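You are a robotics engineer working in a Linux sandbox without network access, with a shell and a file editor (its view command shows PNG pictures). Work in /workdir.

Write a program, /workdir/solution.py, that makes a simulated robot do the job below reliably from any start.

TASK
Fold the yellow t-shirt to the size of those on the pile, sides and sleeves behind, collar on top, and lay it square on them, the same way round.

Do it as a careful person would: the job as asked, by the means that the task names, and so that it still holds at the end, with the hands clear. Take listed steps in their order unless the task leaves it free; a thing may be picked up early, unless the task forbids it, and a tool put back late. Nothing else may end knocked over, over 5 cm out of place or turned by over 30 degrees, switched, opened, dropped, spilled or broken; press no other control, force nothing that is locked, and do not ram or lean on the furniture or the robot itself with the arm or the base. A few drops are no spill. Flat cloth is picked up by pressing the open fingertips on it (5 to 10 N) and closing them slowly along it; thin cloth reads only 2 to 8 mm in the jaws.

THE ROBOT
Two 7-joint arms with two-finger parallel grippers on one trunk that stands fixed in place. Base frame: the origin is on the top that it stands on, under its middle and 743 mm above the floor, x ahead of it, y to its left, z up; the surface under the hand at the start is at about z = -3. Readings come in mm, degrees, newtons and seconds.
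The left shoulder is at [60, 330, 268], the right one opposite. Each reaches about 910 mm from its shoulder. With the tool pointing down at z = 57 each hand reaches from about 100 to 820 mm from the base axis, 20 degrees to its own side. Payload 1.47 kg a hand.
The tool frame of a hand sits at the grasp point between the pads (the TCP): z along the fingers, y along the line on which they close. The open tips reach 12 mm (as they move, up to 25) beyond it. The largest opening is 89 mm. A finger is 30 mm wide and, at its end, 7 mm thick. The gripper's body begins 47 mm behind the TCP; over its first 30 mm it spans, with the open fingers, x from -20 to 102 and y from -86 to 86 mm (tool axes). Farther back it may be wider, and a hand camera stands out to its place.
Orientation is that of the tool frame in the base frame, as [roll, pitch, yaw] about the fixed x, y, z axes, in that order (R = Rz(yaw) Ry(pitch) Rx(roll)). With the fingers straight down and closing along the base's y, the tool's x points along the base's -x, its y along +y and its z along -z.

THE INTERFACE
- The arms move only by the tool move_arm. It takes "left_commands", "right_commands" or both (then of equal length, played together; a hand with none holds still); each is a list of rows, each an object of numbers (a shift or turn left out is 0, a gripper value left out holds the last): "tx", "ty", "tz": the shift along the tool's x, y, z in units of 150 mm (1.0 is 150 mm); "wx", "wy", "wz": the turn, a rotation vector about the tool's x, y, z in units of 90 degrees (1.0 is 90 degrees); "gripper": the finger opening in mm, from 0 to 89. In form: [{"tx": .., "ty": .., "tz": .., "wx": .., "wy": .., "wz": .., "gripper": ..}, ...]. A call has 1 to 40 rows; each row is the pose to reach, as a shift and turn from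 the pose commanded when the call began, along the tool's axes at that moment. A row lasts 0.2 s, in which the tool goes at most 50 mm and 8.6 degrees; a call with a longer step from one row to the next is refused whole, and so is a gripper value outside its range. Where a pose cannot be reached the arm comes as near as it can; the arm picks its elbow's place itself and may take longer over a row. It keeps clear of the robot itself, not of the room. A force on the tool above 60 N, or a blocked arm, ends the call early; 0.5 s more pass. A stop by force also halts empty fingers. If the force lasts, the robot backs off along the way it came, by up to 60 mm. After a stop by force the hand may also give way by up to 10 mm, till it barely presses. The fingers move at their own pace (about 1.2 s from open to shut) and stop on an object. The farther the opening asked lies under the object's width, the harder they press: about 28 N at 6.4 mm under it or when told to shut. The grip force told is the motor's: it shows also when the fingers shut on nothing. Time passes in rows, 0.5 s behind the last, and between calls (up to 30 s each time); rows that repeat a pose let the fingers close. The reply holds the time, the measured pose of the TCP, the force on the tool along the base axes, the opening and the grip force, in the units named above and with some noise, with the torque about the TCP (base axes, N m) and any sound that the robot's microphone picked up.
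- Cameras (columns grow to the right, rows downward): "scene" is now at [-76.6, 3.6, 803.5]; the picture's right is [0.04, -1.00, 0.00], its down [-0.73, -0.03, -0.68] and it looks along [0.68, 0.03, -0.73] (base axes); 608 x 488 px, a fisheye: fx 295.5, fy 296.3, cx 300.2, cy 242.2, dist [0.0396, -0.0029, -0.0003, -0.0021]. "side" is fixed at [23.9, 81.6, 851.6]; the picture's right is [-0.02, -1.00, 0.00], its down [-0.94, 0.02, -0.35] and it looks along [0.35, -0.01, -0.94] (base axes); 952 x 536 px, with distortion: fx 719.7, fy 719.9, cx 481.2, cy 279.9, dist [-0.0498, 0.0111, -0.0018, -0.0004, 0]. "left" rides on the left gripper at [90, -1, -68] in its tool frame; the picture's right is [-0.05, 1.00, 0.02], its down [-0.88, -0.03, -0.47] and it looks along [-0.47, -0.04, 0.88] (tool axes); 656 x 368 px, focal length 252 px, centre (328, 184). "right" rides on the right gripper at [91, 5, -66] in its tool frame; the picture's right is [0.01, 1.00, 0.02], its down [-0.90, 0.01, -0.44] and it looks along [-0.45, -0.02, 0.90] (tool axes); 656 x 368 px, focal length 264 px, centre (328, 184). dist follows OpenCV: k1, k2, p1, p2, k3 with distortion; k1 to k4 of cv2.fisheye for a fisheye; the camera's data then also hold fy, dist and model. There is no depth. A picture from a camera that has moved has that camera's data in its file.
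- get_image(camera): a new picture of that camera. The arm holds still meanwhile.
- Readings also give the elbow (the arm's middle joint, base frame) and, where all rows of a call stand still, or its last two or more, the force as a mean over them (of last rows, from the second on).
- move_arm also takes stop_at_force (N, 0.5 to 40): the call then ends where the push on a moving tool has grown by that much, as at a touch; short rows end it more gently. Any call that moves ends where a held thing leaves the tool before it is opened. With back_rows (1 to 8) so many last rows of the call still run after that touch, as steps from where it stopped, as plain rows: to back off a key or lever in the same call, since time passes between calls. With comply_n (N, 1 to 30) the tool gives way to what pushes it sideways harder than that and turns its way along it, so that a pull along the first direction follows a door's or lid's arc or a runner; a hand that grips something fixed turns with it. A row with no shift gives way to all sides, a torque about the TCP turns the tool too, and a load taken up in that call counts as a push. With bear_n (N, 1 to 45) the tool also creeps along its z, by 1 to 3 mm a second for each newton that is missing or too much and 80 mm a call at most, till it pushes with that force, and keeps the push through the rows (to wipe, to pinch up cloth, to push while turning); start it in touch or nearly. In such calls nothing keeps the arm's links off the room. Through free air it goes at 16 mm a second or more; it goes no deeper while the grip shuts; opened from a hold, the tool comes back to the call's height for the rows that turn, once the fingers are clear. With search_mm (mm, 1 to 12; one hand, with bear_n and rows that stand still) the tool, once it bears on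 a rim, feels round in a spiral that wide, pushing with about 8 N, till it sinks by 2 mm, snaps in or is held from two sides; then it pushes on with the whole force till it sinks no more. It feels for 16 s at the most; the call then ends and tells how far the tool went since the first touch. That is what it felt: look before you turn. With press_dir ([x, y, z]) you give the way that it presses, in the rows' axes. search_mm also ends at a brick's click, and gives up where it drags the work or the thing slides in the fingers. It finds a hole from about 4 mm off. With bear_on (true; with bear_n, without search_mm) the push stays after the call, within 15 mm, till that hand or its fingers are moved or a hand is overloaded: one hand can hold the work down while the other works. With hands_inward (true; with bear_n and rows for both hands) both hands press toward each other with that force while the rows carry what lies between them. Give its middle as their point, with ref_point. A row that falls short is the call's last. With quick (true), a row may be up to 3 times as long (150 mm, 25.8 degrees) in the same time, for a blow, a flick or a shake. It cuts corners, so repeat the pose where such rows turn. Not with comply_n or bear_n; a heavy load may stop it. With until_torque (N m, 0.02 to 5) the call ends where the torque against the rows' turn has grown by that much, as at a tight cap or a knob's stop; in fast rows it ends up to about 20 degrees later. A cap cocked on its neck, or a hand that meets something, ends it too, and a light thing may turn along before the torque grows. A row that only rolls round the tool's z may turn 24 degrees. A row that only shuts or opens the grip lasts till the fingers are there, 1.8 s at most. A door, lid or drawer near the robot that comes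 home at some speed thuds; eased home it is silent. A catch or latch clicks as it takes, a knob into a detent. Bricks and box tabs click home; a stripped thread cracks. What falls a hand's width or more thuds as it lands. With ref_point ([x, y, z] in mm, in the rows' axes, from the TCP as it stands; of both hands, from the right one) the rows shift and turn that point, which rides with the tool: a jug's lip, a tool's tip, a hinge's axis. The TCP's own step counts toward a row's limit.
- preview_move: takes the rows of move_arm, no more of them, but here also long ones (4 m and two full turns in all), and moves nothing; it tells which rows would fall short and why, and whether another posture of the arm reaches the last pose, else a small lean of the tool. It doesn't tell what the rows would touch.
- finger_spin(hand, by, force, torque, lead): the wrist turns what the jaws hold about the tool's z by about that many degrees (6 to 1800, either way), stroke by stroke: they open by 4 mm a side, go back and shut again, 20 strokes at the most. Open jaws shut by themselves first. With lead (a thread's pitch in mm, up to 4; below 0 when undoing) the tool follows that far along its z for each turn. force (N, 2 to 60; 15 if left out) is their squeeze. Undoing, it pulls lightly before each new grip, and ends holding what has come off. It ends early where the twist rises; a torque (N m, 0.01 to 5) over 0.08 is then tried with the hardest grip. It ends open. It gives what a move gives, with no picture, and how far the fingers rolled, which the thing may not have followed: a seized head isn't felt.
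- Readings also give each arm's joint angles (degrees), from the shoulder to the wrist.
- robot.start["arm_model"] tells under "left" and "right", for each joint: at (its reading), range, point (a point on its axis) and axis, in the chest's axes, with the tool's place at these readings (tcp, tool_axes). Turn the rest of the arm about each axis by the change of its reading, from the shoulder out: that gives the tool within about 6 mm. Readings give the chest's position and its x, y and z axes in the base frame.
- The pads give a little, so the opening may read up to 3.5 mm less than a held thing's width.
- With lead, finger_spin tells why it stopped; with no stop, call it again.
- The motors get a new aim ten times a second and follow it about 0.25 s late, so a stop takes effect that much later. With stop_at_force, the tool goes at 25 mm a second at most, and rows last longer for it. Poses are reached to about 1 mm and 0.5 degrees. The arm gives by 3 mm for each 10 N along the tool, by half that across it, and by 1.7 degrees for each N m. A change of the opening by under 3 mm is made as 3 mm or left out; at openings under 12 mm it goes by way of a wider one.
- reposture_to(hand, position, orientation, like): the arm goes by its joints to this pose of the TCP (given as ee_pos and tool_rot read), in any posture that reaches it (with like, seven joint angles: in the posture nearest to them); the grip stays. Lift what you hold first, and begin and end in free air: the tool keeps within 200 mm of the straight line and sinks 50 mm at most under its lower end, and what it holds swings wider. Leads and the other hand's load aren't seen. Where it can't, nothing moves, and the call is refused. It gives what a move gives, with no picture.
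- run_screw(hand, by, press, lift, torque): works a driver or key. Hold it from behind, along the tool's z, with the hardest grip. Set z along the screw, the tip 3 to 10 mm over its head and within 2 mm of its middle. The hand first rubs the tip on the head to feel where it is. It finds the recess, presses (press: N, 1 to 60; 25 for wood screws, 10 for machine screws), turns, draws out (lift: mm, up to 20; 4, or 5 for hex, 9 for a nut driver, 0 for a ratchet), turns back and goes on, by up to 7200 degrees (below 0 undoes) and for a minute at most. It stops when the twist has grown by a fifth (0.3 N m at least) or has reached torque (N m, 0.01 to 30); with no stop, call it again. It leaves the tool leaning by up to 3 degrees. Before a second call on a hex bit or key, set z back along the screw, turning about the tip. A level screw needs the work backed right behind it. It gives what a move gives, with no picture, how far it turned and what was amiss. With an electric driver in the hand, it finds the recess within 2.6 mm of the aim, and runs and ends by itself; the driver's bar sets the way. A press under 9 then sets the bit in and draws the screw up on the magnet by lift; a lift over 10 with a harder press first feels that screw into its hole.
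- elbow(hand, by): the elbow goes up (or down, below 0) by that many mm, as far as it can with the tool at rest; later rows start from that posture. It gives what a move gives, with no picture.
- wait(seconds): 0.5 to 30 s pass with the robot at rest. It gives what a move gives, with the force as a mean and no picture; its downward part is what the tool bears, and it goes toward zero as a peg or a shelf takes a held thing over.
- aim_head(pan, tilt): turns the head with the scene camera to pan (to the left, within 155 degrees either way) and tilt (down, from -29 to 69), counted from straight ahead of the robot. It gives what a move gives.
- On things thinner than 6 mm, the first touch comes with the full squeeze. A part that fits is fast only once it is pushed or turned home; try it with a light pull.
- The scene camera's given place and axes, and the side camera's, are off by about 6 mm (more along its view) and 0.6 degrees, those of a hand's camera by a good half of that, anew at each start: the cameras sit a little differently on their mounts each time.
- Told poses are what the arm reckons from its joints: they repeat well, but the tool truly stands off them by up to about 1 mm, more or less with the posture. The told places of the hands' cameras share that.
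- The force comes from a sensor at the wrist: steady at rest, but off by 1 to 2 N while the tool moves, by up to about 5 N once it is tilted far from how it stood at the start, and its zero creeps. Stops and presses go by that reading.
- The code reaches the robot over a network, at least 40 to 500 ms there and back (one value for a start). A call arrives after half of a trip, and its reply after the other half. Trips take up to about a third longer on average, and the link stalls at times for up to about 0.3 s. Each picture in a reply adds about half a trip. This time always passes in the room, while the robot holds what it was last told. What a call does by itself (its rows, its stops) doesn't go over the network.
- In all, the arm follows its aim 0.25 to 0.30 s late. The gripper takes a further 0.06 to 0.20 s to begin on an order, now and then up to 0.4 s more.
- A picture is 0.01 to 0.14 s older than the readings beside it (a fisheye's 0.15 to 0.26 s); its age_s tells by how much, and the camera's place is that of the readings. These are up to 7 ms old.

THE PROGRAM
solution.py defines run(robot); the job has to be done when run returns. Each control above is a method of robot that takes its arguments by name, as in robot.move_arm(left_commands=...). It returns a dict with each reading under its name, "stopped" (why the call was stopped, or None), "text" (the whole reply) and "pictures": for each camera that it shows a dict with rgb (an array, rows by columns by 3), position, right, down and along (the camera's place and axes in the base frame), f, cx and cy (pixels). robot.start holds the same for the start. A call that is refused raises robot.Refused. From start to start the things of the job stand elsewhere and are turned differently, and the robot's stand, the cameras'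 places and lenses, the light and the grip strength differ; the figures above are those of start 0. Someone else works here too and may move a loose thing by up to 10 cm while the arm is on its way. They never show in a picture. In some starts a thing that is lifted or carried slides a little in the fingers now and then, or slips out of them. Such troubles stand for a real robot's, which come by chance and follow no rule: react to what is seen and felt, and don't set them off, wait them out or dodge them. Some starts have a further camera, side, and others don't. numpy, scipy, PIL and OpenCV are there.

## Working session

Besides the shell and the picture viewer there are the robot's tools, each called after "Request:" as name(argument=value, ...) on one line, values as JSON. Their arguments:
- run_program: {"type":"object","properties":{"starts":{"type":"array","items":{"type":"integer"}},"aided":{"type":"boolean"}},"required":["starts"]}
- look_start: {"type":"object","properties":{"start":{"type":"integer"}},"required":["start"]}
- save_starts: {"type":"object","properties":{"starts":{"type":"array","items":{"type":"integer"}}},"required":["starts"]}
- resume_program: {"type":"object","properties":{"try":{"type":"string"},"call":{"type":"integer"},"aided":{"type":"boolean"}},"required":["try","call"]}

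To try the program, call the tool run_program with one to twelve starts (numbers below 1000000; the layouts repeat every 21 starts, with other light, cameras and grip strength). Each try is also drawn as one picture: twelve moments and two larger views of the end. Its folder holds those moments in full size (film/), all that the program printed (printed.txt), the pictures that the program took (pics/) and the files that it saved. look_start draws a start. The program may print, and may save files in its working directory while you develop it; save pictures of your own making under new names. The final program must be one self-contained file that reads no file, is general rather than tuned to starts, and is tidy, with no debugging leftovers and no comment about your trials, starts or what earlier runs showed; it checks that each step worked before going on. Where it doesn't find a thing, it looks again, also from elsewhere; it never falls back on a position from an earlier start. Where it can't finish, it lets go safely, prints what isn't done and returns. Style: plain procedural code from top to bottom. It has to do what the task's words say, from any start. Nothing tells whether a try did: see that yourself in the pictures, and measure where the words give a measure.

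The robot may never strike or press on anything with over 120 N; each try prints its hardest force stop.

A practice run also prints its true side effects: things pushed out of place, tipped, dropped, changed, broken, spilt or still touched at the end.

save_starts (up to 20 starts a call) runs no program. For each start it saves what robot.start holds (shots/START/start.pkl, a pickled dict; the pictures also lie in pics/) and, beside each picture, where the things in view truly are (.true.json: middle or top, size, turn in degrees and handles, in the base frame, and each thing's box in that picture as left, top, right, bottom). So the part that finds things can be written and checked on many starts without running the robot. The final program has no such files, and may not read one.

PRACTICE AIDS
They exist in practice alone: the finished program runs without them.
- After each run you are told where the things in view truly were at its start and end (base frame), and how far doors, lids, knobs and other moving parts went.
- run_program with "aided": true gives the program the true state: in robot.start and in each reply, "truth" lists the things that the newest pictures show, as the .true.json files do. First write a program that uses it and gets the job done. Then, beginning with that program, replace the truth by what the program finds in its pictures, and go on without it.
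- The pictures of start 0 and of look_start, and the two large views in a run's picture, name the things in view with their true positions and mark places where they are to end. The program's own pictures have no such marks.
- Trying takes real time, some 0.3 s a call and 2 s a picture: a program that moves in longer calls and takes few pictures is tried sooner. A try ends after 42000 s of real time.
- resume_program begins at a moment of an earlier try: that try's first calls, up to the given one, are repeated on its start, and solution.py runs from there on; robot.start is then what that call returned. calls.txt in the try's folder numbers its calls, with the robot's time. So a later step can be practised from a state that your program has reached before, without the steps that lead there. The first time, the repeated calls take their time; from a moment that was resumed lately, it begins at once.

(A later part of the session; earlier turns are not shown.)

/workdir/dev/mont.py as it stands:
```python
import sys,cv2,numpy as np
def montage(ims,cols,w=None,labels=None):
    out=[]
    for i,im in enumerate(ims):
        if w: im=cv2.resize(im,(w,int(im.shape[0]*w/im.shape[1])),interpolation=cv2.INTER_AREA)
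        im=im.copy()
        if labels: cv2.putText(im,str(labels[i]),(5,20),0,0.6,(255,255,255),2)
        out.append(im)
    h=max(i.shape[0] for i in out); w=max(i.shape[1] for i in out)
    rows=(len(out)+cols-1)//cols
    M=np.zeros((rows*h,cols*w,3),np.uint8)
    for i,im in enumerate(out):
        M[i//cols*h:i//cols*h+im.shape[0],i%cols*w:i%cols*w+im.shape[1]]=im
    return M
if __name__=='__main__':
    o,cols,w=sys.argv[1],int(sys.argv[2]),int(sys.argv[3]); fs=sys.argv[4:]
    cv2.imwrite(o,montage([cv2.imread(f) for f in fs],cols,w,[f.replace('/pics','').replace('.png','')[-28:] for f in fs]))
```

View /workdir/dev/a.png

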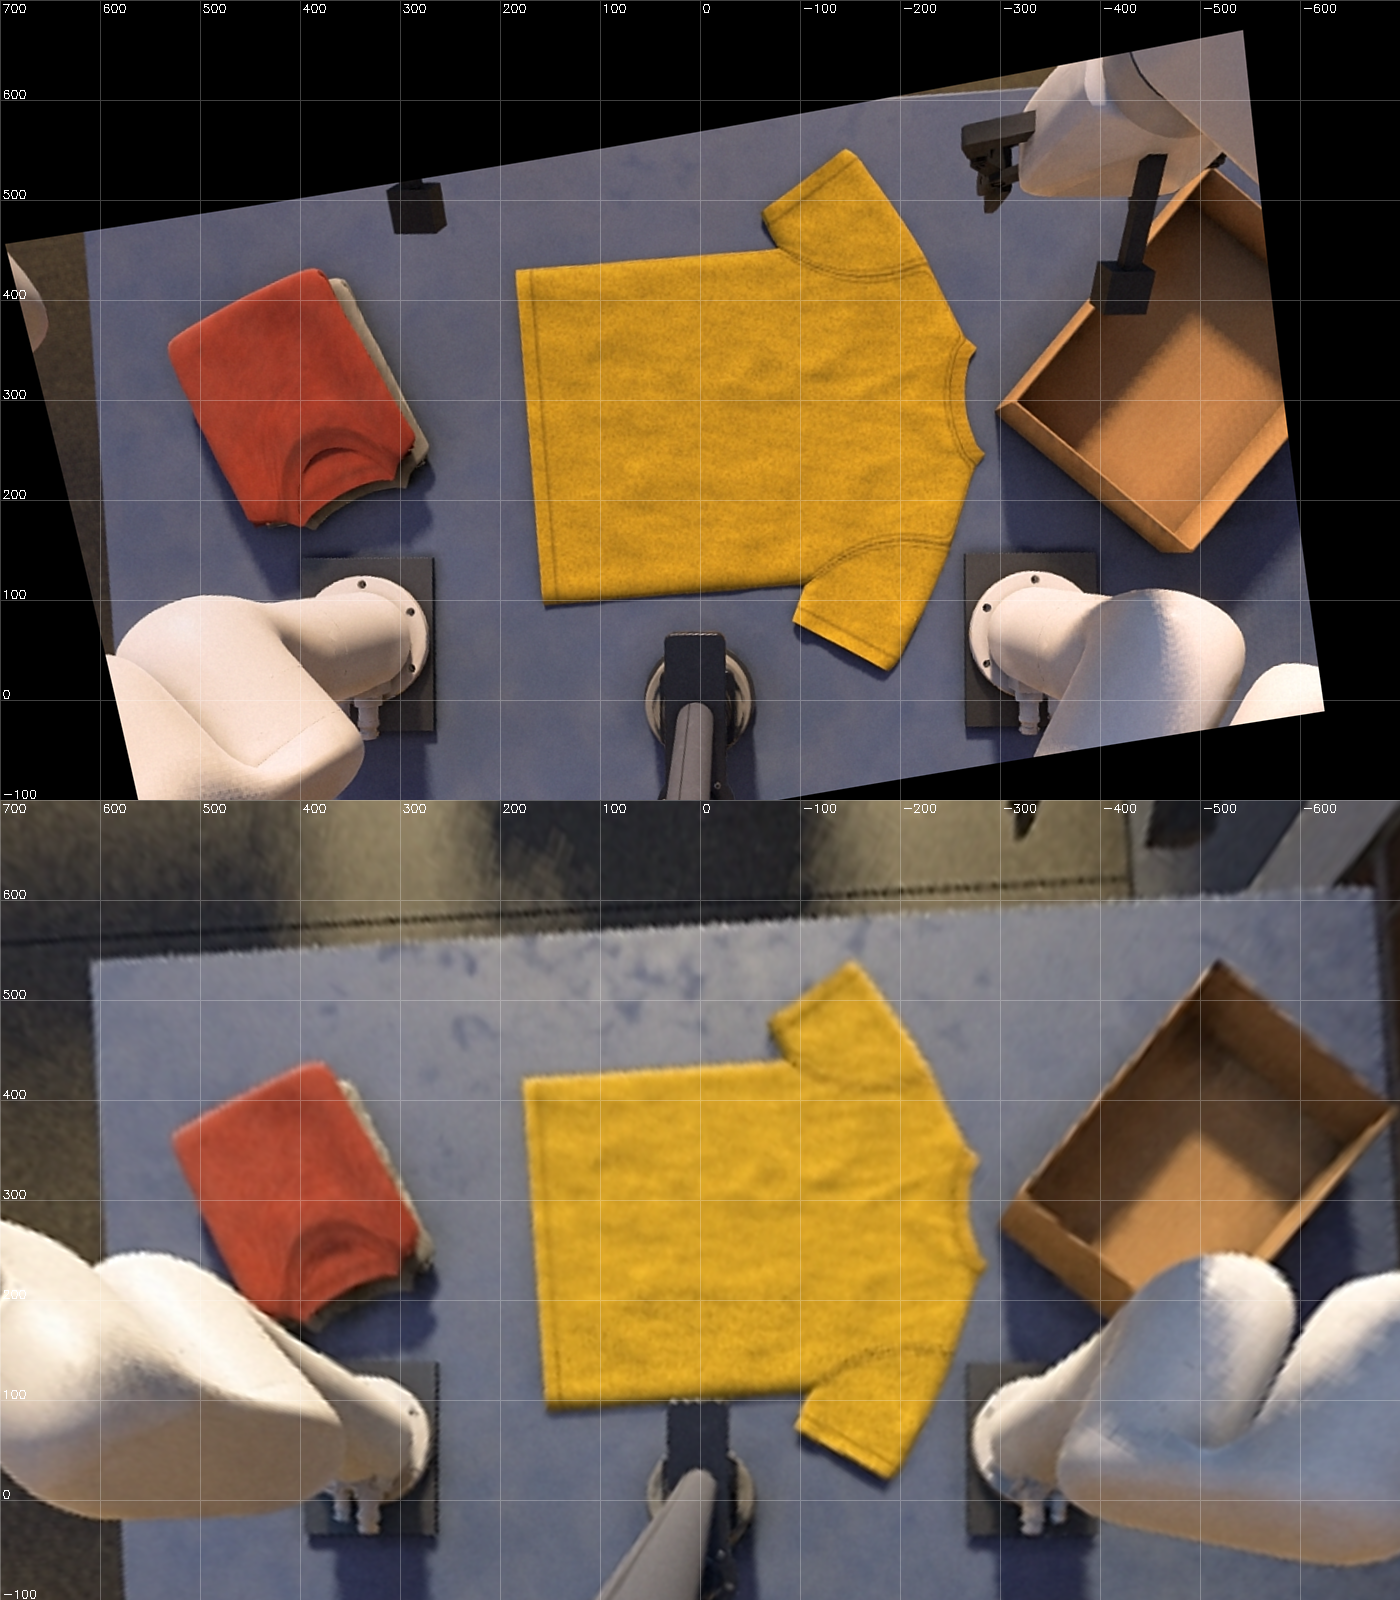

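View /workdir/dev/b.png

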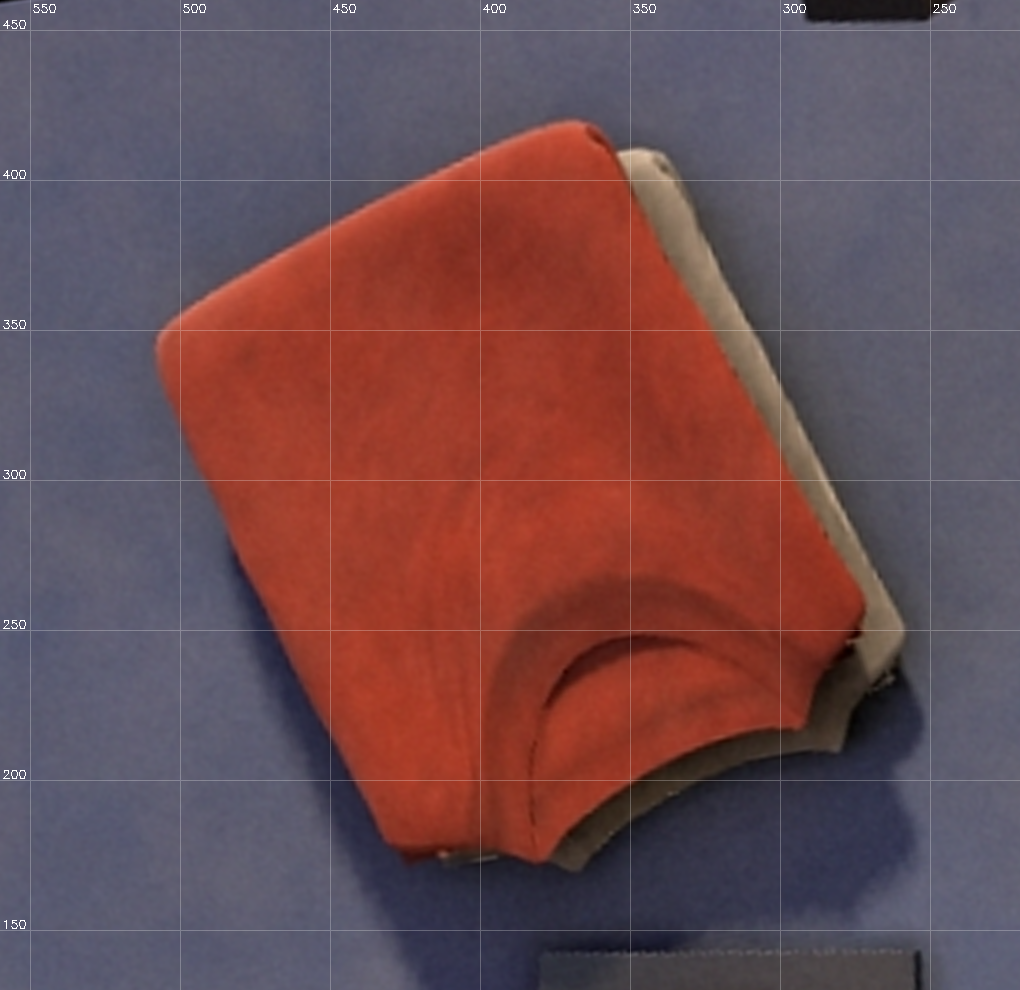

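View /workdir/dev/m1.png

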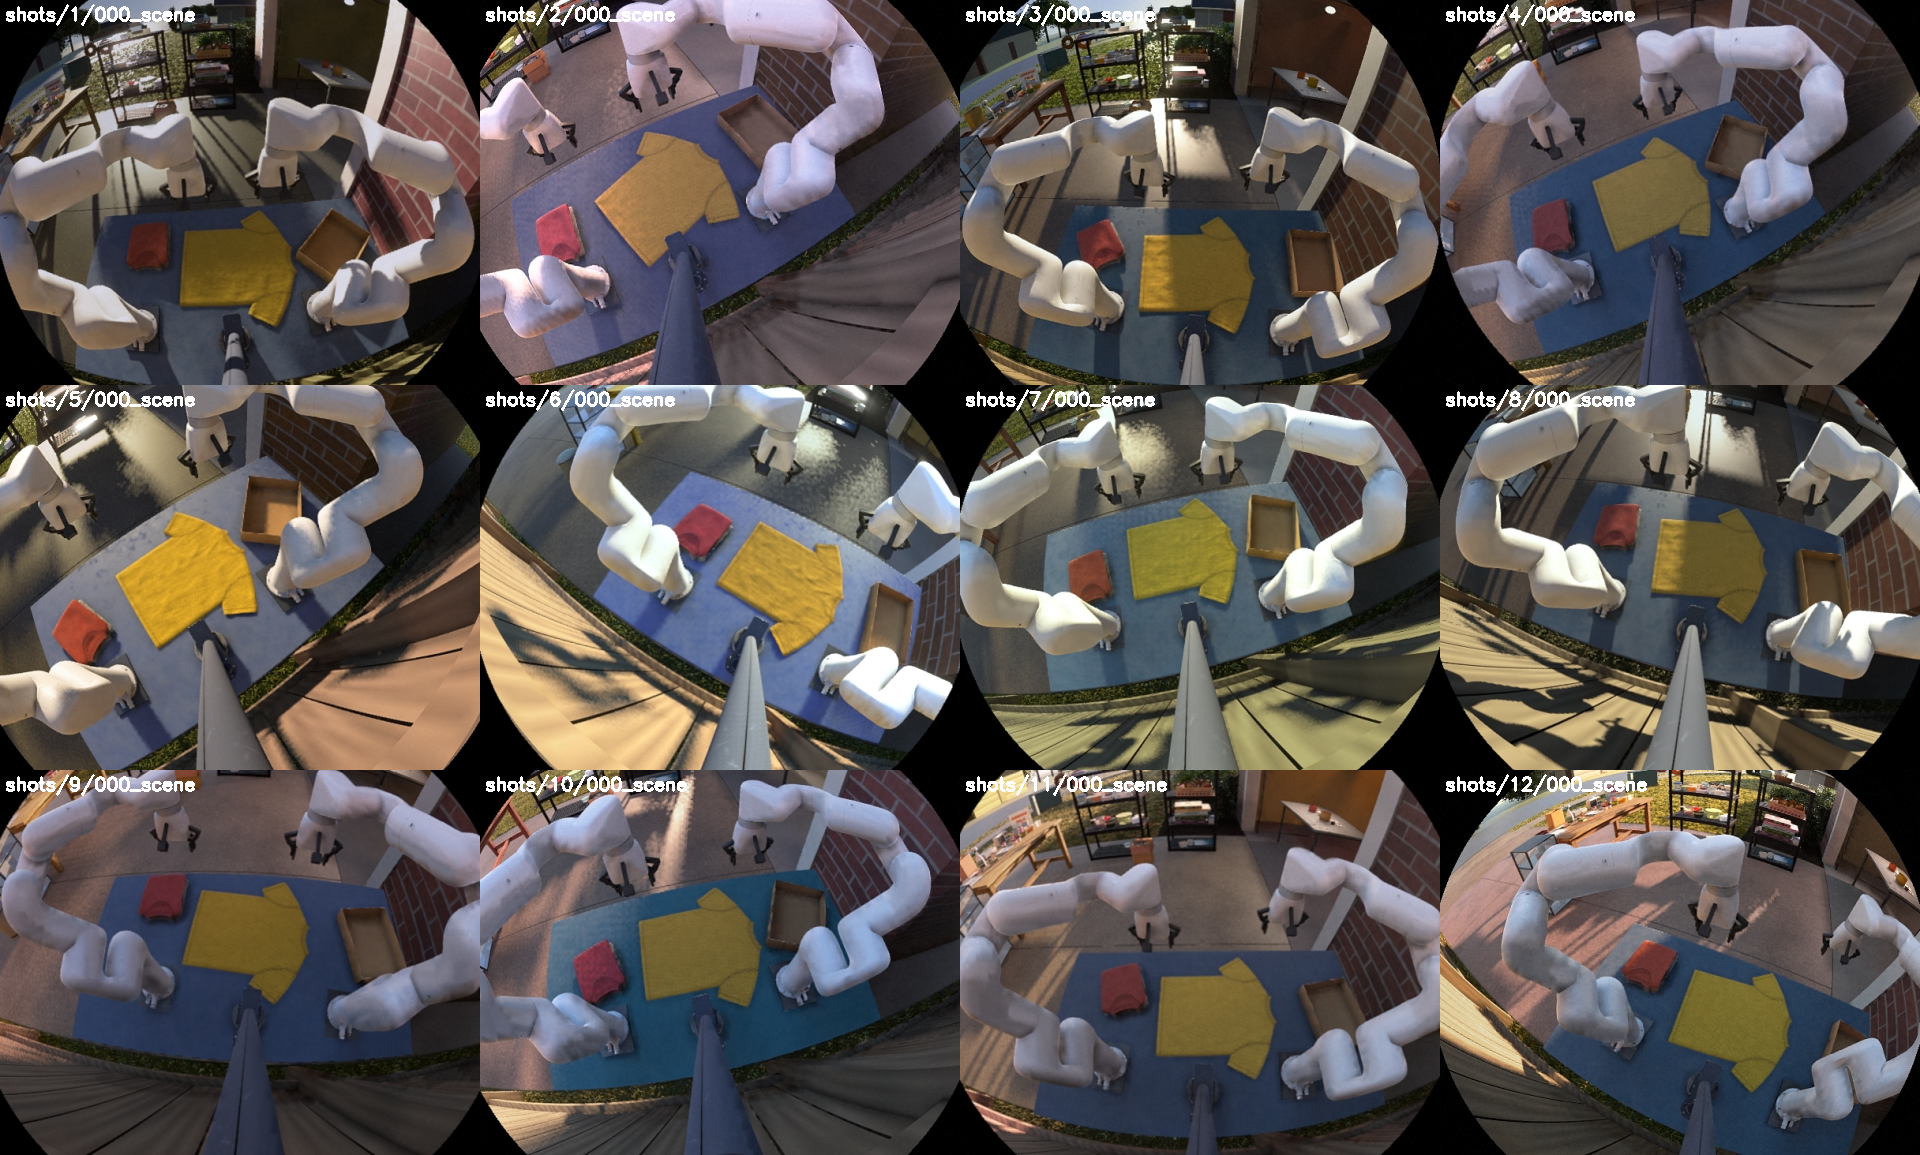

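```bash
cd /workdir; cat > dev/lib0.py <<'E'
import numpy as np, cv2, time
from scipy.spatial.transform import Rotation as Rot, Slerp
S={}
def note(r,tag=''):
    S['r']=r
    print(tag,'t=%.1f'%r['time_s'],r['stopped'] or '',' | '.join('%s %s F%s w%.1f g%.0f'%(h[0],r[h+'_ee_pos'],r[h+'_force'],r[h+'_grip_width'],r[h+'_finger_force']) for h in('left','right')))
    return r
def sync(hs=('left','right')):
    r=S['r']
    for h in hs: S[h]=(np.array(r[h+'_ee_pos'],float),Rot.from_euler('xyz',r[h+'_tool_rot'],degrees=True))
def down(psi,tilt=0,toward=0):
    """camera side toward psi; fingers lean by tilt toward heading 'toward'"""
    R=Rot.from_euler('z',psi,degrees=True)*Rot.from_euler('x',180,degrees=True)
    t=np.radians(toward)
    return Rot.from_rotvec(np.radians(tilt)*np.array([np.sin(t),-np.cos(t),0]))*R
def row(h,p,R,g=None):
    p0,R0=S[h]; t=R0.inv().apply(np.asarray(p,float)-p0)/150; w=(R0.inv()*R).as_rotvec(degrees=True)/90
    d=dict(zip(('tx','ty','tz','wx','wy','wz'),map(float,[*t,*w])))
    if g is not None: d['gripper']=float(g)
    return d
def play(robot,paths,tag='',**kw):
    n=max(len(p) for p in paths.values())
    paths={h:p+[p[-1]]*(n-len(p)) for h,p in paths.items()}
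    i=0
    while i<n:
        j=i+1
        while j<n and j-i<40 and all((S[h][1].inv()*p[j][1]).magnitude()<2.9 for h,p in paths.items()): j+=1
        r=note(robot.move_arm(**{h+'_commands':[row(h,*q) for q in p[i:j]] for h,p in paths.items()},**kw),tag)
        for h,p in paths.items(): S[h]=(np.array(p[j-1][0],float),p[j-1][1])
        extra=[l for l in r['text'].split('\n') if not l.startswith(('time_s','left_','right_','chest','head'))]
        if extra: print('     ',extra)
        if r['stopped'] or kw.get('bear_n'):
            sync(paths)
            if r['stopped']: break
        i=j
    return r
def line(a,b,n,g=None):
    sl=Slerp([0,1],Rot.concatenate([a[1],b[1]]))
    return [(np.asarray(a[0])+(np.asarray(b[0])-np.asarray(a[0]))*t,sl(t),g) for t in np.arange(1,n+1)/n]
def steps(a,b,v=45,w=8):
    return max(1,int(np.ceil(max(np.linalg.norm(np.asarray(b[0])-a[0])/v,np.degrees((a[1].inv()*b[1]).magnitude())/w))))
def go(robot,goals,g=None,v=45,tag='go',**kw):
    n=max(steps(S[h],q,v) for h,q in goals.items())
    return play(robot,{h:line(S[h],q,n,g) for h,q in goals.items()},tag,**kw)
def P(xy,z): return np.array([xy[0],xy[1],z],float)
def ang(v): return np.degrees(np.arctan2(v[1],v[0]))
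def snap(robot,*cams):
    for c in cams: r=robot.get_image(camera=c)
    return r
def shirt(r):
    t=r['truth']; t=t['things'] if isinstance(t,dict) else t
    return [x for x in t if x['name'].startswith('yellow')][0]
E
cat > dev/e1.py <<'E'
def run(robot):
    note(robot.start); sync()
    t=shirt(robot.start); print(t)
    c=np.array(t['own_corners'])[:,:2]; z0=t['centre'][2]-2
    o=(c[0]+c[1])/2; v=(c[1]-c[0])/np.linalg.norm(c[1]-c[0]); u=np.array([v[1],-v[0]])
    r=robot.aim_head(pan=0,tilt=62); print(r['text'],list(r['pictures']))
    a=ang(v)
    R=down(a+180)
    pl=o+u*22+v*156; pr=o+u*318+v*228
    go(robot,{'left':(P(pl,z0+60),R),'right':(P(pr,z0+60),R)},g=44)
    print(S['r']['text'],list(S['r']['pictures']))
    snap(robot,'left','right')
    for h,p in(('left',pl),('right',pr)):
        go(robot,{h:(P(p,z0+32),R)})
        go(robot,{h:(P(p,z0+10),R)},v=2,stop_at_force=4,tag='touch')
        print(S['r']['text'])
        play(robot,{h:[(*S[h],None)]*3},'still')
        play(robot,{h:[(*S[h],None)]*4},'bear',bear_n=7)
        snap(robot,h)
        play(robot,{h:[(*S[h],g) for g in (40,36,32,28,24,20,16,12,0,0)]},'shut',bear_n=7)
        snap(robot,h)
    snap(robot,'side')
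    zt={h:S[h][0][2] for h in('left','right')}
    def arc(h,uu,vv,a0,a1,n):
        r=vv-90-8
        return [(P(o+u*uu+v*(90+r*np.cos(t)),zt[h]+4+r*np.sin(t)*.9),R,None) for t in np.radians(np.linspace(a0,a1,n+1)[1:])]
    for a0,a1 in((0,45),(45,90),(90,135),(135,175)):
        play(robot,{'left':arc('left',22,156,a0,a1,6),'right':arc('right',318,228,a0,a1,6)},'arc')
        print(shirt(snap(robot,'left','right','scene')))
    play(robot,{h:[(*S[h],30)]*2 for h in('left','right')},'open')
    snap(robot,'left','right')
    go(robot,{h:(S[h][0]+[0,0,80],R) for h in('left','right')},v=15)
    snap(robot,'left','right')
    go(robot,{'left':(P((420,300),280),down(180)),'right':(P((420,-300),280),down(180))})
    print(shirt(snap(robot,'side','scene')))
    for h,sg in(('left',1),('right',-1)):
        for x,y in((40,120),(40,180),(80,230),(100,160),(150,160),(150,250),(200,200),(250,250)):
            for psi in (0,-60*sg):
                pts=line(S[h],(P((300,200*sg),200),down(-90*sg)),4)
                pts+=line(pts[-1],(P((x,y*sg),200),down(psi)),4)
                pts+=line(pts[-1],(P((x,y*sg),20),down(psi)),4)
                r=robot.preview_move(**{h+'_commands':[row(h,*q) for q in pts]})
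                print(h,x,y,psi,r['text'][:400])
    print({k:v for k,v in r.items()})
E
cat dev/lib0.py dev/e1.py > solution.py
```

```text
(no output)
```

Request:
run_program(starts=[5], aided=true)

```text
start 5: the program ran to its end; ended at 53 s after 76 calls; force stops 0; side effects: none; picture: runs/003_start5/film.png
truly, at the start (base frame, mm): yellow t-shirt middle [276.0, -64.0, -5.0], its own corners (two of the hem, then the upper outer ends) [[93.0, 155.0, -5.0], [425.0, 180.0, -5.0], [536.0, -159.0, -4.0], [33.0, -196.0, -4.0]], the middle of its top edge [291.0, -266.0, -5.0], 100% lying open; shallow box middle [321.0, -473.0, 23.0], turned 50.0 degrees; folded red t-shirt middle [292.0, 389.0, 24.0], turned 116.0 degrees; folded grey t-shirt middle [284.0, 381.0, 3.0], turned 114.0 degrees
truly, at the end (base frame, mm): yellow t-shirt middle [233.0, -56.0, 0.0], its own corners (two of the hem, then the upper outer ends) [[106.0, 162.0, -5.0], [301.0, 159.0, 7.0], [276.0, -161.0, 15.0], [54.0, -190.0, -4.0]], the middle of its top edge [314.0, -248.0, -5.0], 63% lying open; folded red t-shirt middle [292.0, 389.0, 24.0], turned 116.0 degrees; folded grey t-shirt middle [284.0, 381.0, 3.0], turned 114.0 degrees; shallow box middle [321.0, -473.0, 23.0], turned 50.0 degrees
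he last pose)
right 80 230 0 right hand would fall short: row 8, 9, 10, 11, 12 (row 8: the arm would meet the robot's body; short by 37.0 mm and 15.0 degrees; no clear posture reaches the last pose from here)
right 80 230 60 right hand would fall short: row 8, 9, 10, 11, 12 (row 8: the arm would meet the robot's body; short by 49.0 mm and 7.0 degrees; no clear posture reaches the last pose from here; it does with the tool turned by [-14.0, -4.0, 0.0] degrees about the base axes)
right 100 160 0 right hand would fall short: row 12 (row 12: the arm would meet the robot's body; short by 31.0 mm and 0.0 degrees; another posture of the arm reaches the last pose)
right 100 160 60 right hand would fall short: row 12 (row 12: the arm would meet the robot's body; short by 31.0 mm and 0.0 degrees; another posture of the arm reaches the last pose)
right 150 160 0 every row is in reach
right 150 160 60 every row is in reach
right 150 250 0 right hand would fall short: row 10, 11, 12 (row 10: joint 2, 4 at its end (1 is at the shoulder); short by 11.0 mm and 0.0 degrees; no clear posture reaches the last pose from here; it does with the tool turned by [-11.0, 11.0, 0.0] degrees about the base axes)
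right 150 250 60 right hand would fall short: row 10, 11, 12 (row 10: the arm would meet the robot's body; short by 32.0 mm and 0.0 degrees; no clear posture reaches the last pose from here; it does with the tool turned by [8.0, 13.0, 0.0] degrees about the base axes)
right 200 200 0 every row is in reach
right 200 200 60 every row is in reach
right 250 250 0 every row is in reach
right 250 250 60 every row is in reach
{'stopped': None, 'text': 'every row is in reach', 'every row is in reach': '', 'truth': [{'name': 'yellow t-shirt', 'centre': [233.0, -56.0, 0.0], 'corners': [[308.0, 176.0, -4.0], [106.0, 162.0, -5.0], [54.0, -190.0, -4.0], [333.0, -247.0, -3.0]], 'top_z': 26.0, 'own_corners': [[106.0, 162.0, -5.0], [301.0, 159.0, 7.0], [276.0, -161.0, 15.0], [54.0, -190.0, -4.0]], 'lies_open': 0.63, 'neck': [314.0, -248.0, -5.0]}, {'name': 'folded red t-shirt', 'centre': [292.0, 389.0, 24.0], 'size': [189.0, 229.0, 21.0], 'yaw': 116.0, 'tilt': 0, 'foot_top_z': [14.0, 34.0]}, {'name': 'folded grey t-shirt', 'centre': [284.0, 381.0, 3.0], 'size': [189.0, 229.0, 21.0], 'yaw': 114.0, 'tilt': 0, 'foot_top_z': [-9.0, 15.0]}, {'name': 'shallow box', 'centre': [321.0, -473.0, 23.0], 'size': [220.0, 290.0, 60.0], 'yaw': 50.0, 'tilt': 0, 'foot_top_z': [-7.0, 53.0]}], 'pictures': {}}
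```

```bash
cd /workdir; cut -c1-260 runs/003_start5/printed.txt | grep -v -E "^(left_|right_|chest|head|time_s)" | head -90; ls runs/003_start5 runs/003_start5/film; ls runs/003_start5/pics | grep png | tr '\n' ' '
```

```text
 t=0.0  l [438.5, 147.4, 290.9] F[0.0, 0.0, 0.0] w88.8 g0 | r [385.8, -255.3, 304.4] F[0.0, 0.0, 0.0] w88.8 g0
{'name': 'yellow t-shirt', 'centre': [276.0, -64.0, -5.0], 'corners': [[536.0, -159.0, -4.0], [425.0, 180.0, -5.0], [93.0, 155.0, -5.0], [33.0, -196.0, -4.0]], 'top_z': 2.0, 'own_corners': [[93.0, 155.0, -5.0], [425.0, 180.0, -5.0], [536.0, -159.0, -4.0], [33.
go t=3.9  l [416.0, 157.2, 52.8] F[-0.5, -0.1, -0.5] w43.2 g0 | r [509.7, -132.5, 52.9] F[-0.2, 0.2, -0.3] w43.6 g0
      ["left joints allow a turn about the tool's z of: [20.0, -360.0]", "right joints allow a turn about the tool's z of: [360.0, -10.0]"]
left joints allow a turn about the tool's z of: [20.0, -360.0]
right joints allow a turn about the tool's z of: [360.0, -10.0]
go t=5.4  l [416.6, 157.3, 24.7] F[-0.2, 0.1, -0.2] w43.6 g0 | r [509.5, -132.3, 53.2] F[0.0, -0.1, -0.1] w43.6 g0
      ["left joints allow a turn about the tool's z of: [20.0, -360.0]"]
touch t=7.2 stopped in row 6 (left hand): the force on the tool changed by as much as was asked; the commanded pose now lies on the row's line, as far along as the tool got l [416.4, 157.0, 19.2] F[-0.8, 0.5, 1.2] w43.6 g0 | r [509.5, -132.4, 53.2] F[0.0, 0.0,
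      ["left joints allow a turn about the tool's z of: [20.0, -360.0]", "stopped in row 6 (left hand): the force on the tool changed by as much as was asked; the commanded pose now lies on the row's line, as far along as the tool got"]
left joints allow a turn about the tool's z of: [20.0, -360.0]
stopped in row 6 (left hand): the force on the tool changed by as much as was asked; the commanded pose now lies on the row's line, as far along as the tool got
still t=8.5  l [416.3, 157.0, 19.2] F[-0.6, 0.4, 1.3] w43.6 g0 | r [509.5, -132.4, 53.2] F[-0.1, 0.0, 0.1] w43.6 g0
      ["left joints allow a turn about the tool's z of: [20.0, -360.0]"]
bear t=10.0  l [416.7, 156.3, 18.5] F[-1.3, 1.3, 6.9] w43.9 g1 | r [509.5, -132.4, 53.2] F[0.0, -0.1, 0.1] w43.6 g0
      ["left joints allow a turn about the tool's z of: [20.0, -360.0]"]
shut t=15.4  l [417.4, 155.4, 19.9] F[-1.4, 0.0, 8.0] w4.0 g17 | r [509.5, -132.4, 53.2] F[0.1, 0.0, 0.0] w43.6 g0
      ["left joints allow a turn about the tool's z of: [20.0, -360.0]"]
go t=16.7  l [417.3, 155.4, 19.9] F[-1.4, 0.0, 8.3] w4.0 g17 | r [509.6, -132.2, 25.5] F[-0.1, 0.0, 0.0] w43.6 g0
      ["right joints allow a turn about the tool's z of: [360.0, -50.0]"]
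touch t=18.6 stopped in row 6 (right hand): the force on the tool changed by as much as was asked; the commanded pose now lies on the row's line, as far along as the tool got l [417.3, 155.7, 20.4] F[-1.2, 0.5, 2.2] w4.0 g16 | r [510.1, -132.2, 18.8] F[0.4, 0.
      ["right joints allow a turn about the tool's z of: [360.0, -50.0]", "stopped in row 6 (right hand): the force on the tool changed by as much as was asked; the commanded pose now lies on the row's line, as far along as the tool got"]
right joints allow a turn about the tool's z of: [360.0, -50.0]
stopped in row 6 (right hand): the force on the tool changed by as much as was asked; the commanded pose now lies on the row's line, as far along as the tool got
still t=19.9  l [417.2, 155.6, 20.5] F[-1.1, 0.4, 2.3] w3.6 g28 | r [509.9, -132.1, 18.8] F[0.5, -0.2, 1.5] w43.6 g0
      ["right joints allow a turn about the tool's z of: [360.0, -50.0]"]
bear t=21.4  l [417.2, 155.6, 20.5] F[-1.2, 0.3, 2.2] w3.6 g28 | r [510.2, -131.9, 18.3] F[-0.6, -0.8, 6.3] w43.9 g1
      ["right joints allow a turn about the tool's z of: [360.0, -50.0]"]
shut t=26.4  l [417.3, 155.5, 20.5] F[-1.0, 0.3, 2.2] w3.6 g28 | r [510.6, -130.8, 19.5] F[-0.8, 0.1, 7.7] w3.6 g28
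      ["right joints allow a turn about the tool's z of: [360.0, -50.0]"]
arc t=28.9  l [391.4, 155.7, 60.5] F[0.1, -0.6, 0.0] w3.6 g28 | r [463.1, -137.1, 102.4] F[0.1, 0.8, -0.3] w3.6 g28
      ["left joints allow a turn about the tool's z of: [20.0, -320.0]", "right joints allow a turn about the tool's z of: [360.0, -10.0]"]
{'name': 'yellow t-shirt', 'centre': [285.0, -53.0, 9.0], 'corners': [[402.0, 157.0, 46.0], [107.0, 162.0, -5.0], [45.0, -181.0, -4.0], [369.0, -259.0, -5.0]], 'top_z': 96.0, 'own_corners': [[107.0, 162.0, -5.0], [402.0, 157.0, 36.0], [496.0, -136.0, 88.0], [5
arc t=32.0  l [350.1, 152.2, 75.9] F[-0.4, -0.7, -0.5] w3.6 g28 | r [372.5, -143.3, 137.4] F[0.1, 0.9, -0.5] w3.6 g27
      ["left joints allow a turn about the tool's z of: [40.0, -320.0]", "right joints allow a turn about the tool's z of: [330.0, -30.0]"]
{'name': 'yellow t-shirt', 'centre': [267.0, -54.0, 18.0], 'corners': [[361.0, 154.0, 61.0], [107.0, 162.0, -5.0], [45.0, -181.0, -4.0], [368.0, -259.0, 1.0]], 'top_z': 131.0, 'own_corners': [[107.0, 162.0, -5.0], [361.0, 154.0, 51.0], [405.0, -142.0, 123.0], 
arc t=34.8  l [309.1, 148.5, 60.1] F[-0.6, -1.5, -0.1] w3.6 g28 | r [280.1, -150.4, 104.4] F[0.6, 1.5, -0.2] w3.6 g28
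      ["left joints allow a turn about the tool's z of: [40.0, -360.0]", "right joints allow a turn about the tool's z of: [360.0, -80.0]"]
{'name': 'yellow t-shirt', 'centre': [242.0, -55.0, 11.0], 'corners': [[309.0, 181.0, 6.0], [106.0, 162.0, -5.0], [54.0, -190.0, -4.0], [335.0, -248.0, 3.0]], 'top_z': 98.0, 'own_corners': [[106.0, 162.0, -5.0], [320.0, 151.0, 35.0], [313.0, -149.0, 90.0], [54
arc t=37.6  l [292.3, 147.2, 28.6] F[-0.7, -1.3, 0.9] w3.6 g28 | r [242.8, -152.5, 31.9] F[0.8, 1.7, 0.4] w3.6 g28
      ["left joints allow a turn about the tool's z of: [40.0, -320.0]", "right joints allow a turn about the tool's z of: [340.0, -80.0]"]
{'name': 'yellow t-shirt', 'centre': [234.0, -55.0, -1.0], 'corners': [[305.0, 181.0, -4.0], [106.0, 162.0, -5.0], [54.0, -190.0, -4.0], [333.0, -247.0, -3.0]], 'top_z': 25.0, 'own_corners': [[106.0, 162.0, -5.0], [303.0, 149.0, 3.0], [276.0, -152.0, 17.0], [5
open t=40.2  l [292.7, 148.3, 28.4] F[-0.1, 0.0, -0.1] w29.7 g0 | r [242.6, -153.4, 31.6] F[0.2, -0.2, 0.3] w29.7 g0
      ["left joints allow a turn about the tool's z of: [40.0, -320.0]", "right joints allow a turn about the tool's z of: [340.0, -80.0]"]
go t=42.7  l [292.7, 148.4, 108.4] F[-0.3, 0.0, -0.2] w29.7 g0 | r [243.2, -153.6, 112.1] F[0.0, 0.0, 0.1] w29.7 g0
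      ["left joints allow a turn about the tool's z of: [80.0, -360.0]", "right joints allow a turn about the tool's z of: [360.0, -80.0]"]
go t=45.6  l [419.6, 300.4, 279.9] F[-0.5, 0.0, -0.4] w29.7 g0 | r [420.2, -300.3, 277.7] F[0.0, -0.1, 0.2] w29.7 g0
      ["left joints allow a turn about the tool's z of: [70.0, -360.0]", "right joints allow a turn about the tool's z of: [360.0, -70.0]"]
{'name': 'yellow t-shirt', 'centre': [233.0, -56.0, 0.0], 'corners': [[308.0, 176.0, -4.0], [106.0, 162.0, -5.0], [54.0, -190.0, -4.0], [333.0, -247.0, -3.0]], 'top_z': 26.0, 'own_corners': [[106.0, 162.0, -5.0], [301.0, 159.0, 7.0], [276.0, -161.0, 15.0], [54
left 40 120 0 left hand would fall short: row 8, 9, 10, 11, 12 (row 8: joint 1, 7 at its end (1 is at the shoulder); short by 5.0 mm and 27.0 degrees; another posture of the arm reaches the last pose)
left 40 120 -60 every row is in reach
left 40 180 0 left hand would fall short: row 8, 9, 10, 11, 12 (row 8: the arm would meet the robot's body; short by 23.0 mm and 118.0 degrees; another posture of the arm reaches the last pose)
left 40 180 -60 left hand would fall short: row 11, 12 (row 11: joint 2, 4 at its end (1 is at the shoulder); short by 19.0 mm and 0.0 degrees; another posture of the arm reaches the last pose)
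left 80 230 0 left hand would fall short: row 8, 9, 10, 11, 12 (row 8: the arm would meet the robot's body; short by 38.0 mm and 233.0 degrees; no clear posture reaches the last pose from here)
left 80 230 -60 left hand would fall short: row 8, 9, 10, 11, 12 (row 8: the arm would meet the robot's body; short by 52.0 mm and 7.0 degrees; no clear posture reaches the last pose from here; it does with the tool turned by [13.0, 8.0, 0.0] degrees about the
left 100 160 0 left hand would fall short: row 8, 9, 10, 11, 12 (row 8: the arm would meet the robot's body; short by 17.0 mm and 116.0 degrees; no clear posture reaches the last pose from here; it does with the tool turned by [15.0, 0.0, 0.0] degrees about th
left 100 160 -60 left hand would fall short: row 12 (row 12: the arm would meet the robot's body; short by 10.0 mm and 0.0 degrees; another posture of the arm reaches the last pose)
left 150 160 0 left hand would fall short: row 8, 9, 10, 11, 12 (row 8: joint 2, 7 at its end (1 is at the shoulder); short by 4.0 mm and 45.0 degrees; another posture of the arm reaches the last pose)
left 150 160 -60 every row is in reach
left 150 250 0 left hand would fall short: row 8, 9, 10, 11, 12 (row 8: the arm would meet the robot's body; short by 20.0 mm and 174.0 degrees; no clear posture reaches the last pose from here; it does with the tool turned by [-11.0, 11.0, 0.0] degrees about 
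left 150 250 -60 left hand would fall short: row 10, 11, 12 (row 10: the arm would meet the robot's body; short by 34.0 mm and 0.0 degrees; no clear posture reaches the last pose from here; it does with the tool turned by [-8.0, 13.0, 0.0] degrees about the ba
left 200 200 0 left hand would fall short: row 8, 9, 10, 11, 12 (row 8: joint 2, 7 at its end (1 is at the shoulder); short by 4.0 mm and 64.0 degrees; another posture of the arm reaches the last pose)
left 200 200 -60 every row is in reach
left 250 250 0 left hand would fall short: row 8, 9, 10, 11, 12 (row 8: joint 2, 7 at its end (1 is at the shoulder); short by 5.0 mm and 84.0 degrees; another posture of the arm reaches the last pose)
left 250 250 -60 every row is in reach
right 40 120 0 every row is in reach
right 40 120 60 every row is in reach
right 40 180 0 right hand would fall short: row 11, 12 (row 11: joint 2, 4 at its end (1 is at the shoulder); short by 18.0 mm and 0.0 degrees; another posture of the arm reaches the last pose)
right 40 180 60 right hand would fall short: row 11, 12 (row 11: joint 2, 4 at its end (1 is at the shoulder); short by 18.0 mm and 0.0 degrees; another posture of the arm reaches the last pose)
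right 80 230 0 right hand would fall short: row 8, 9, 10, 11, 12 (row 8: the arm would meet the robot's body; short by 37.0 mm and 15.0 degrees; no clear posture reaches the last pose from here)
right 80 230 60 right hand would fall short: row 8, 9, 10, 11, 12 (row 8: the arm would meet the robot's body; short by 49.0 mm and 7.0 degrees; no clear posture reaches the last pose from here; it does with the tool turned by [-14.0, -4.0, 0.0] degrees about 
right 100 160 0 right hand would fall short: row 12 (row 12: the arm would meet the robot's body; short by 31.0 mm and 0.0 degrees; another posture of the arm reaches the last pose)
right 100 160 60 right hand would fall short: row 12 (row 12: the arm would meet the robot's body; short by 31.0 mm and 0.0 degrees; another posture of the arm reaches the last pose)
right 150 160 0 every row is in reach
right 150 160 60 every row is in reach
right 150 250 0 right hand would fall short: row 10, 11, 12 (row 10: joint 2, 4 at its end (1 is at the shoulder); short by 11.0 mm and 0.0 degrees; no clear posture reaches the last pose from here; it does with the tool turned by [-11.0, 11.0, 0.0] degrees ab
right 150 250 60 right hand would fall short: row 10, 11, 12 (row 10: the arm would meet the robot's body; short by 32.0 mm and 0.0 degrees; no clear posture reaches the last pose from here; it does with the tool turned by [8.0, 13.0, 0.0] degrees about the ba
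right 200 200 0 every row is in reach
right 200 200 60 every row is in reach
right 250 250 0 every row is in reach
right 250 250 60 every row is in reach
{'stopped': None, 'text': 'every row is in reach', 'every row is in reach': '', 'truth': [{'name': 'yellow t-shirt', 'centre': [233.0, -56.0, 0.0], 'corners': [[308.0, 176.0, -4.0], [106.0, 162.0, -5.0], [54.0, -190.0, -4.0], [333.0, -247.0, -3.0]], 'top_z': 2
runs/003_start5:
calls.txt
film
film.png
pics
printed.txt
solution.py

runs/003_start5/film:
00_0s.png
01_5s.png
02_15s.png
03_21s.png
04_27s.png
05_30s.png
06_36s.png
07_38s.png
08_46s.png
09_46s.png
10_51s.png
11_53s.png
000_left.png 000_right.png 000_scene.png 000_side.png 003_left.png 004_right.png 010_left.png 013_left.png 019_right.png 021_right.png 023_side.png 025_left.png 026_right.png 027_scene.png 029_left.png 030_right.png 031_scene.png 033_left.png 034_right.png 035_scene.png 037_left.png 038_right.png 039_scene.png 041_left.png 042_right.png 044_left.png 045_right.png 048_side.png 049_scene.png 
```

View /workdir/runs/003_start5/film.png

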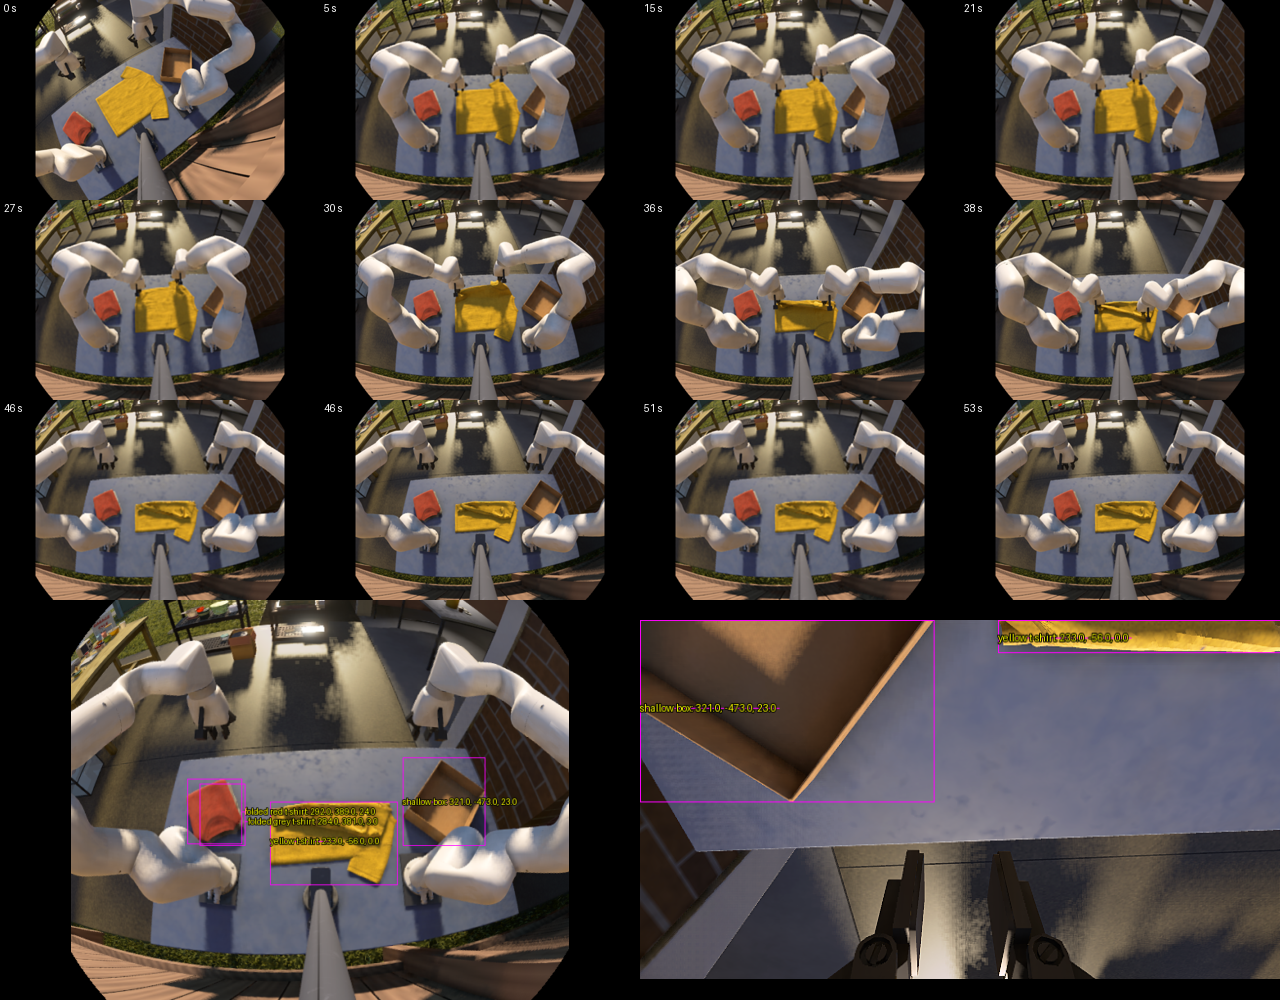

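```bash
cd /workdir; p=runs/003_start5/pics; python3 dev/mont.py dev/m1.png 3 640 $p/{010_left,013_left,029_left,019_right,021_right,030_right,037_left,041_left,044_left,023_side,045_right,048_side}.png; cat runs/003_start5/calls.txt | cut -c1-150 | head -14; grep -E "joint angles" runs/003_start5/printed.txt | head
```

```text
1 1.5 s aim_head
2 3.9 s move_arm
3 4.0 s get_image
4 4.3 s get_image
5 5.4 s move_arm
6 7.2 s move_arm
7 8.5 s move_arm
8 10.0 s move_arm
9 10.2 s get_image
10 15.4 s move_arm
11 15.6 s get_image
12 16.7 s move_arm
13 18.6 s move_arm
14 19.9 s move_arm
left_joint angles: [47.7, -12.0, -19.9, 118.5, -4.2, 72.9, -150.6]
right_joint angles: [62.6, -37.8, -37.0, 130.0, -21.9, 82.5, -145.1]
left_joint angles: [46.0, 5.5, -19.7, 144.3, 3.8, 30.5, -152.6]
right_joint angles: [57.0, 23.5, -33.9, 122.7, 20.7, 39.4, -175.3]
left_joint angles: [44.5, 11.6, -17.5, 144.4, 8.6, 24.7, -156.2]
right_joint angles: [57.0, 23.4, -33.9, 122.9, 20.7, 39.2, -175.3]
left_joint angles: [44.3, 11.5, -17.2, 144.2, 8.5, 24.8, -156.0]
right_joint angles: [50.2, 26.9, -26.3, 123.0, 21.2, 34.2, -175.5]
```

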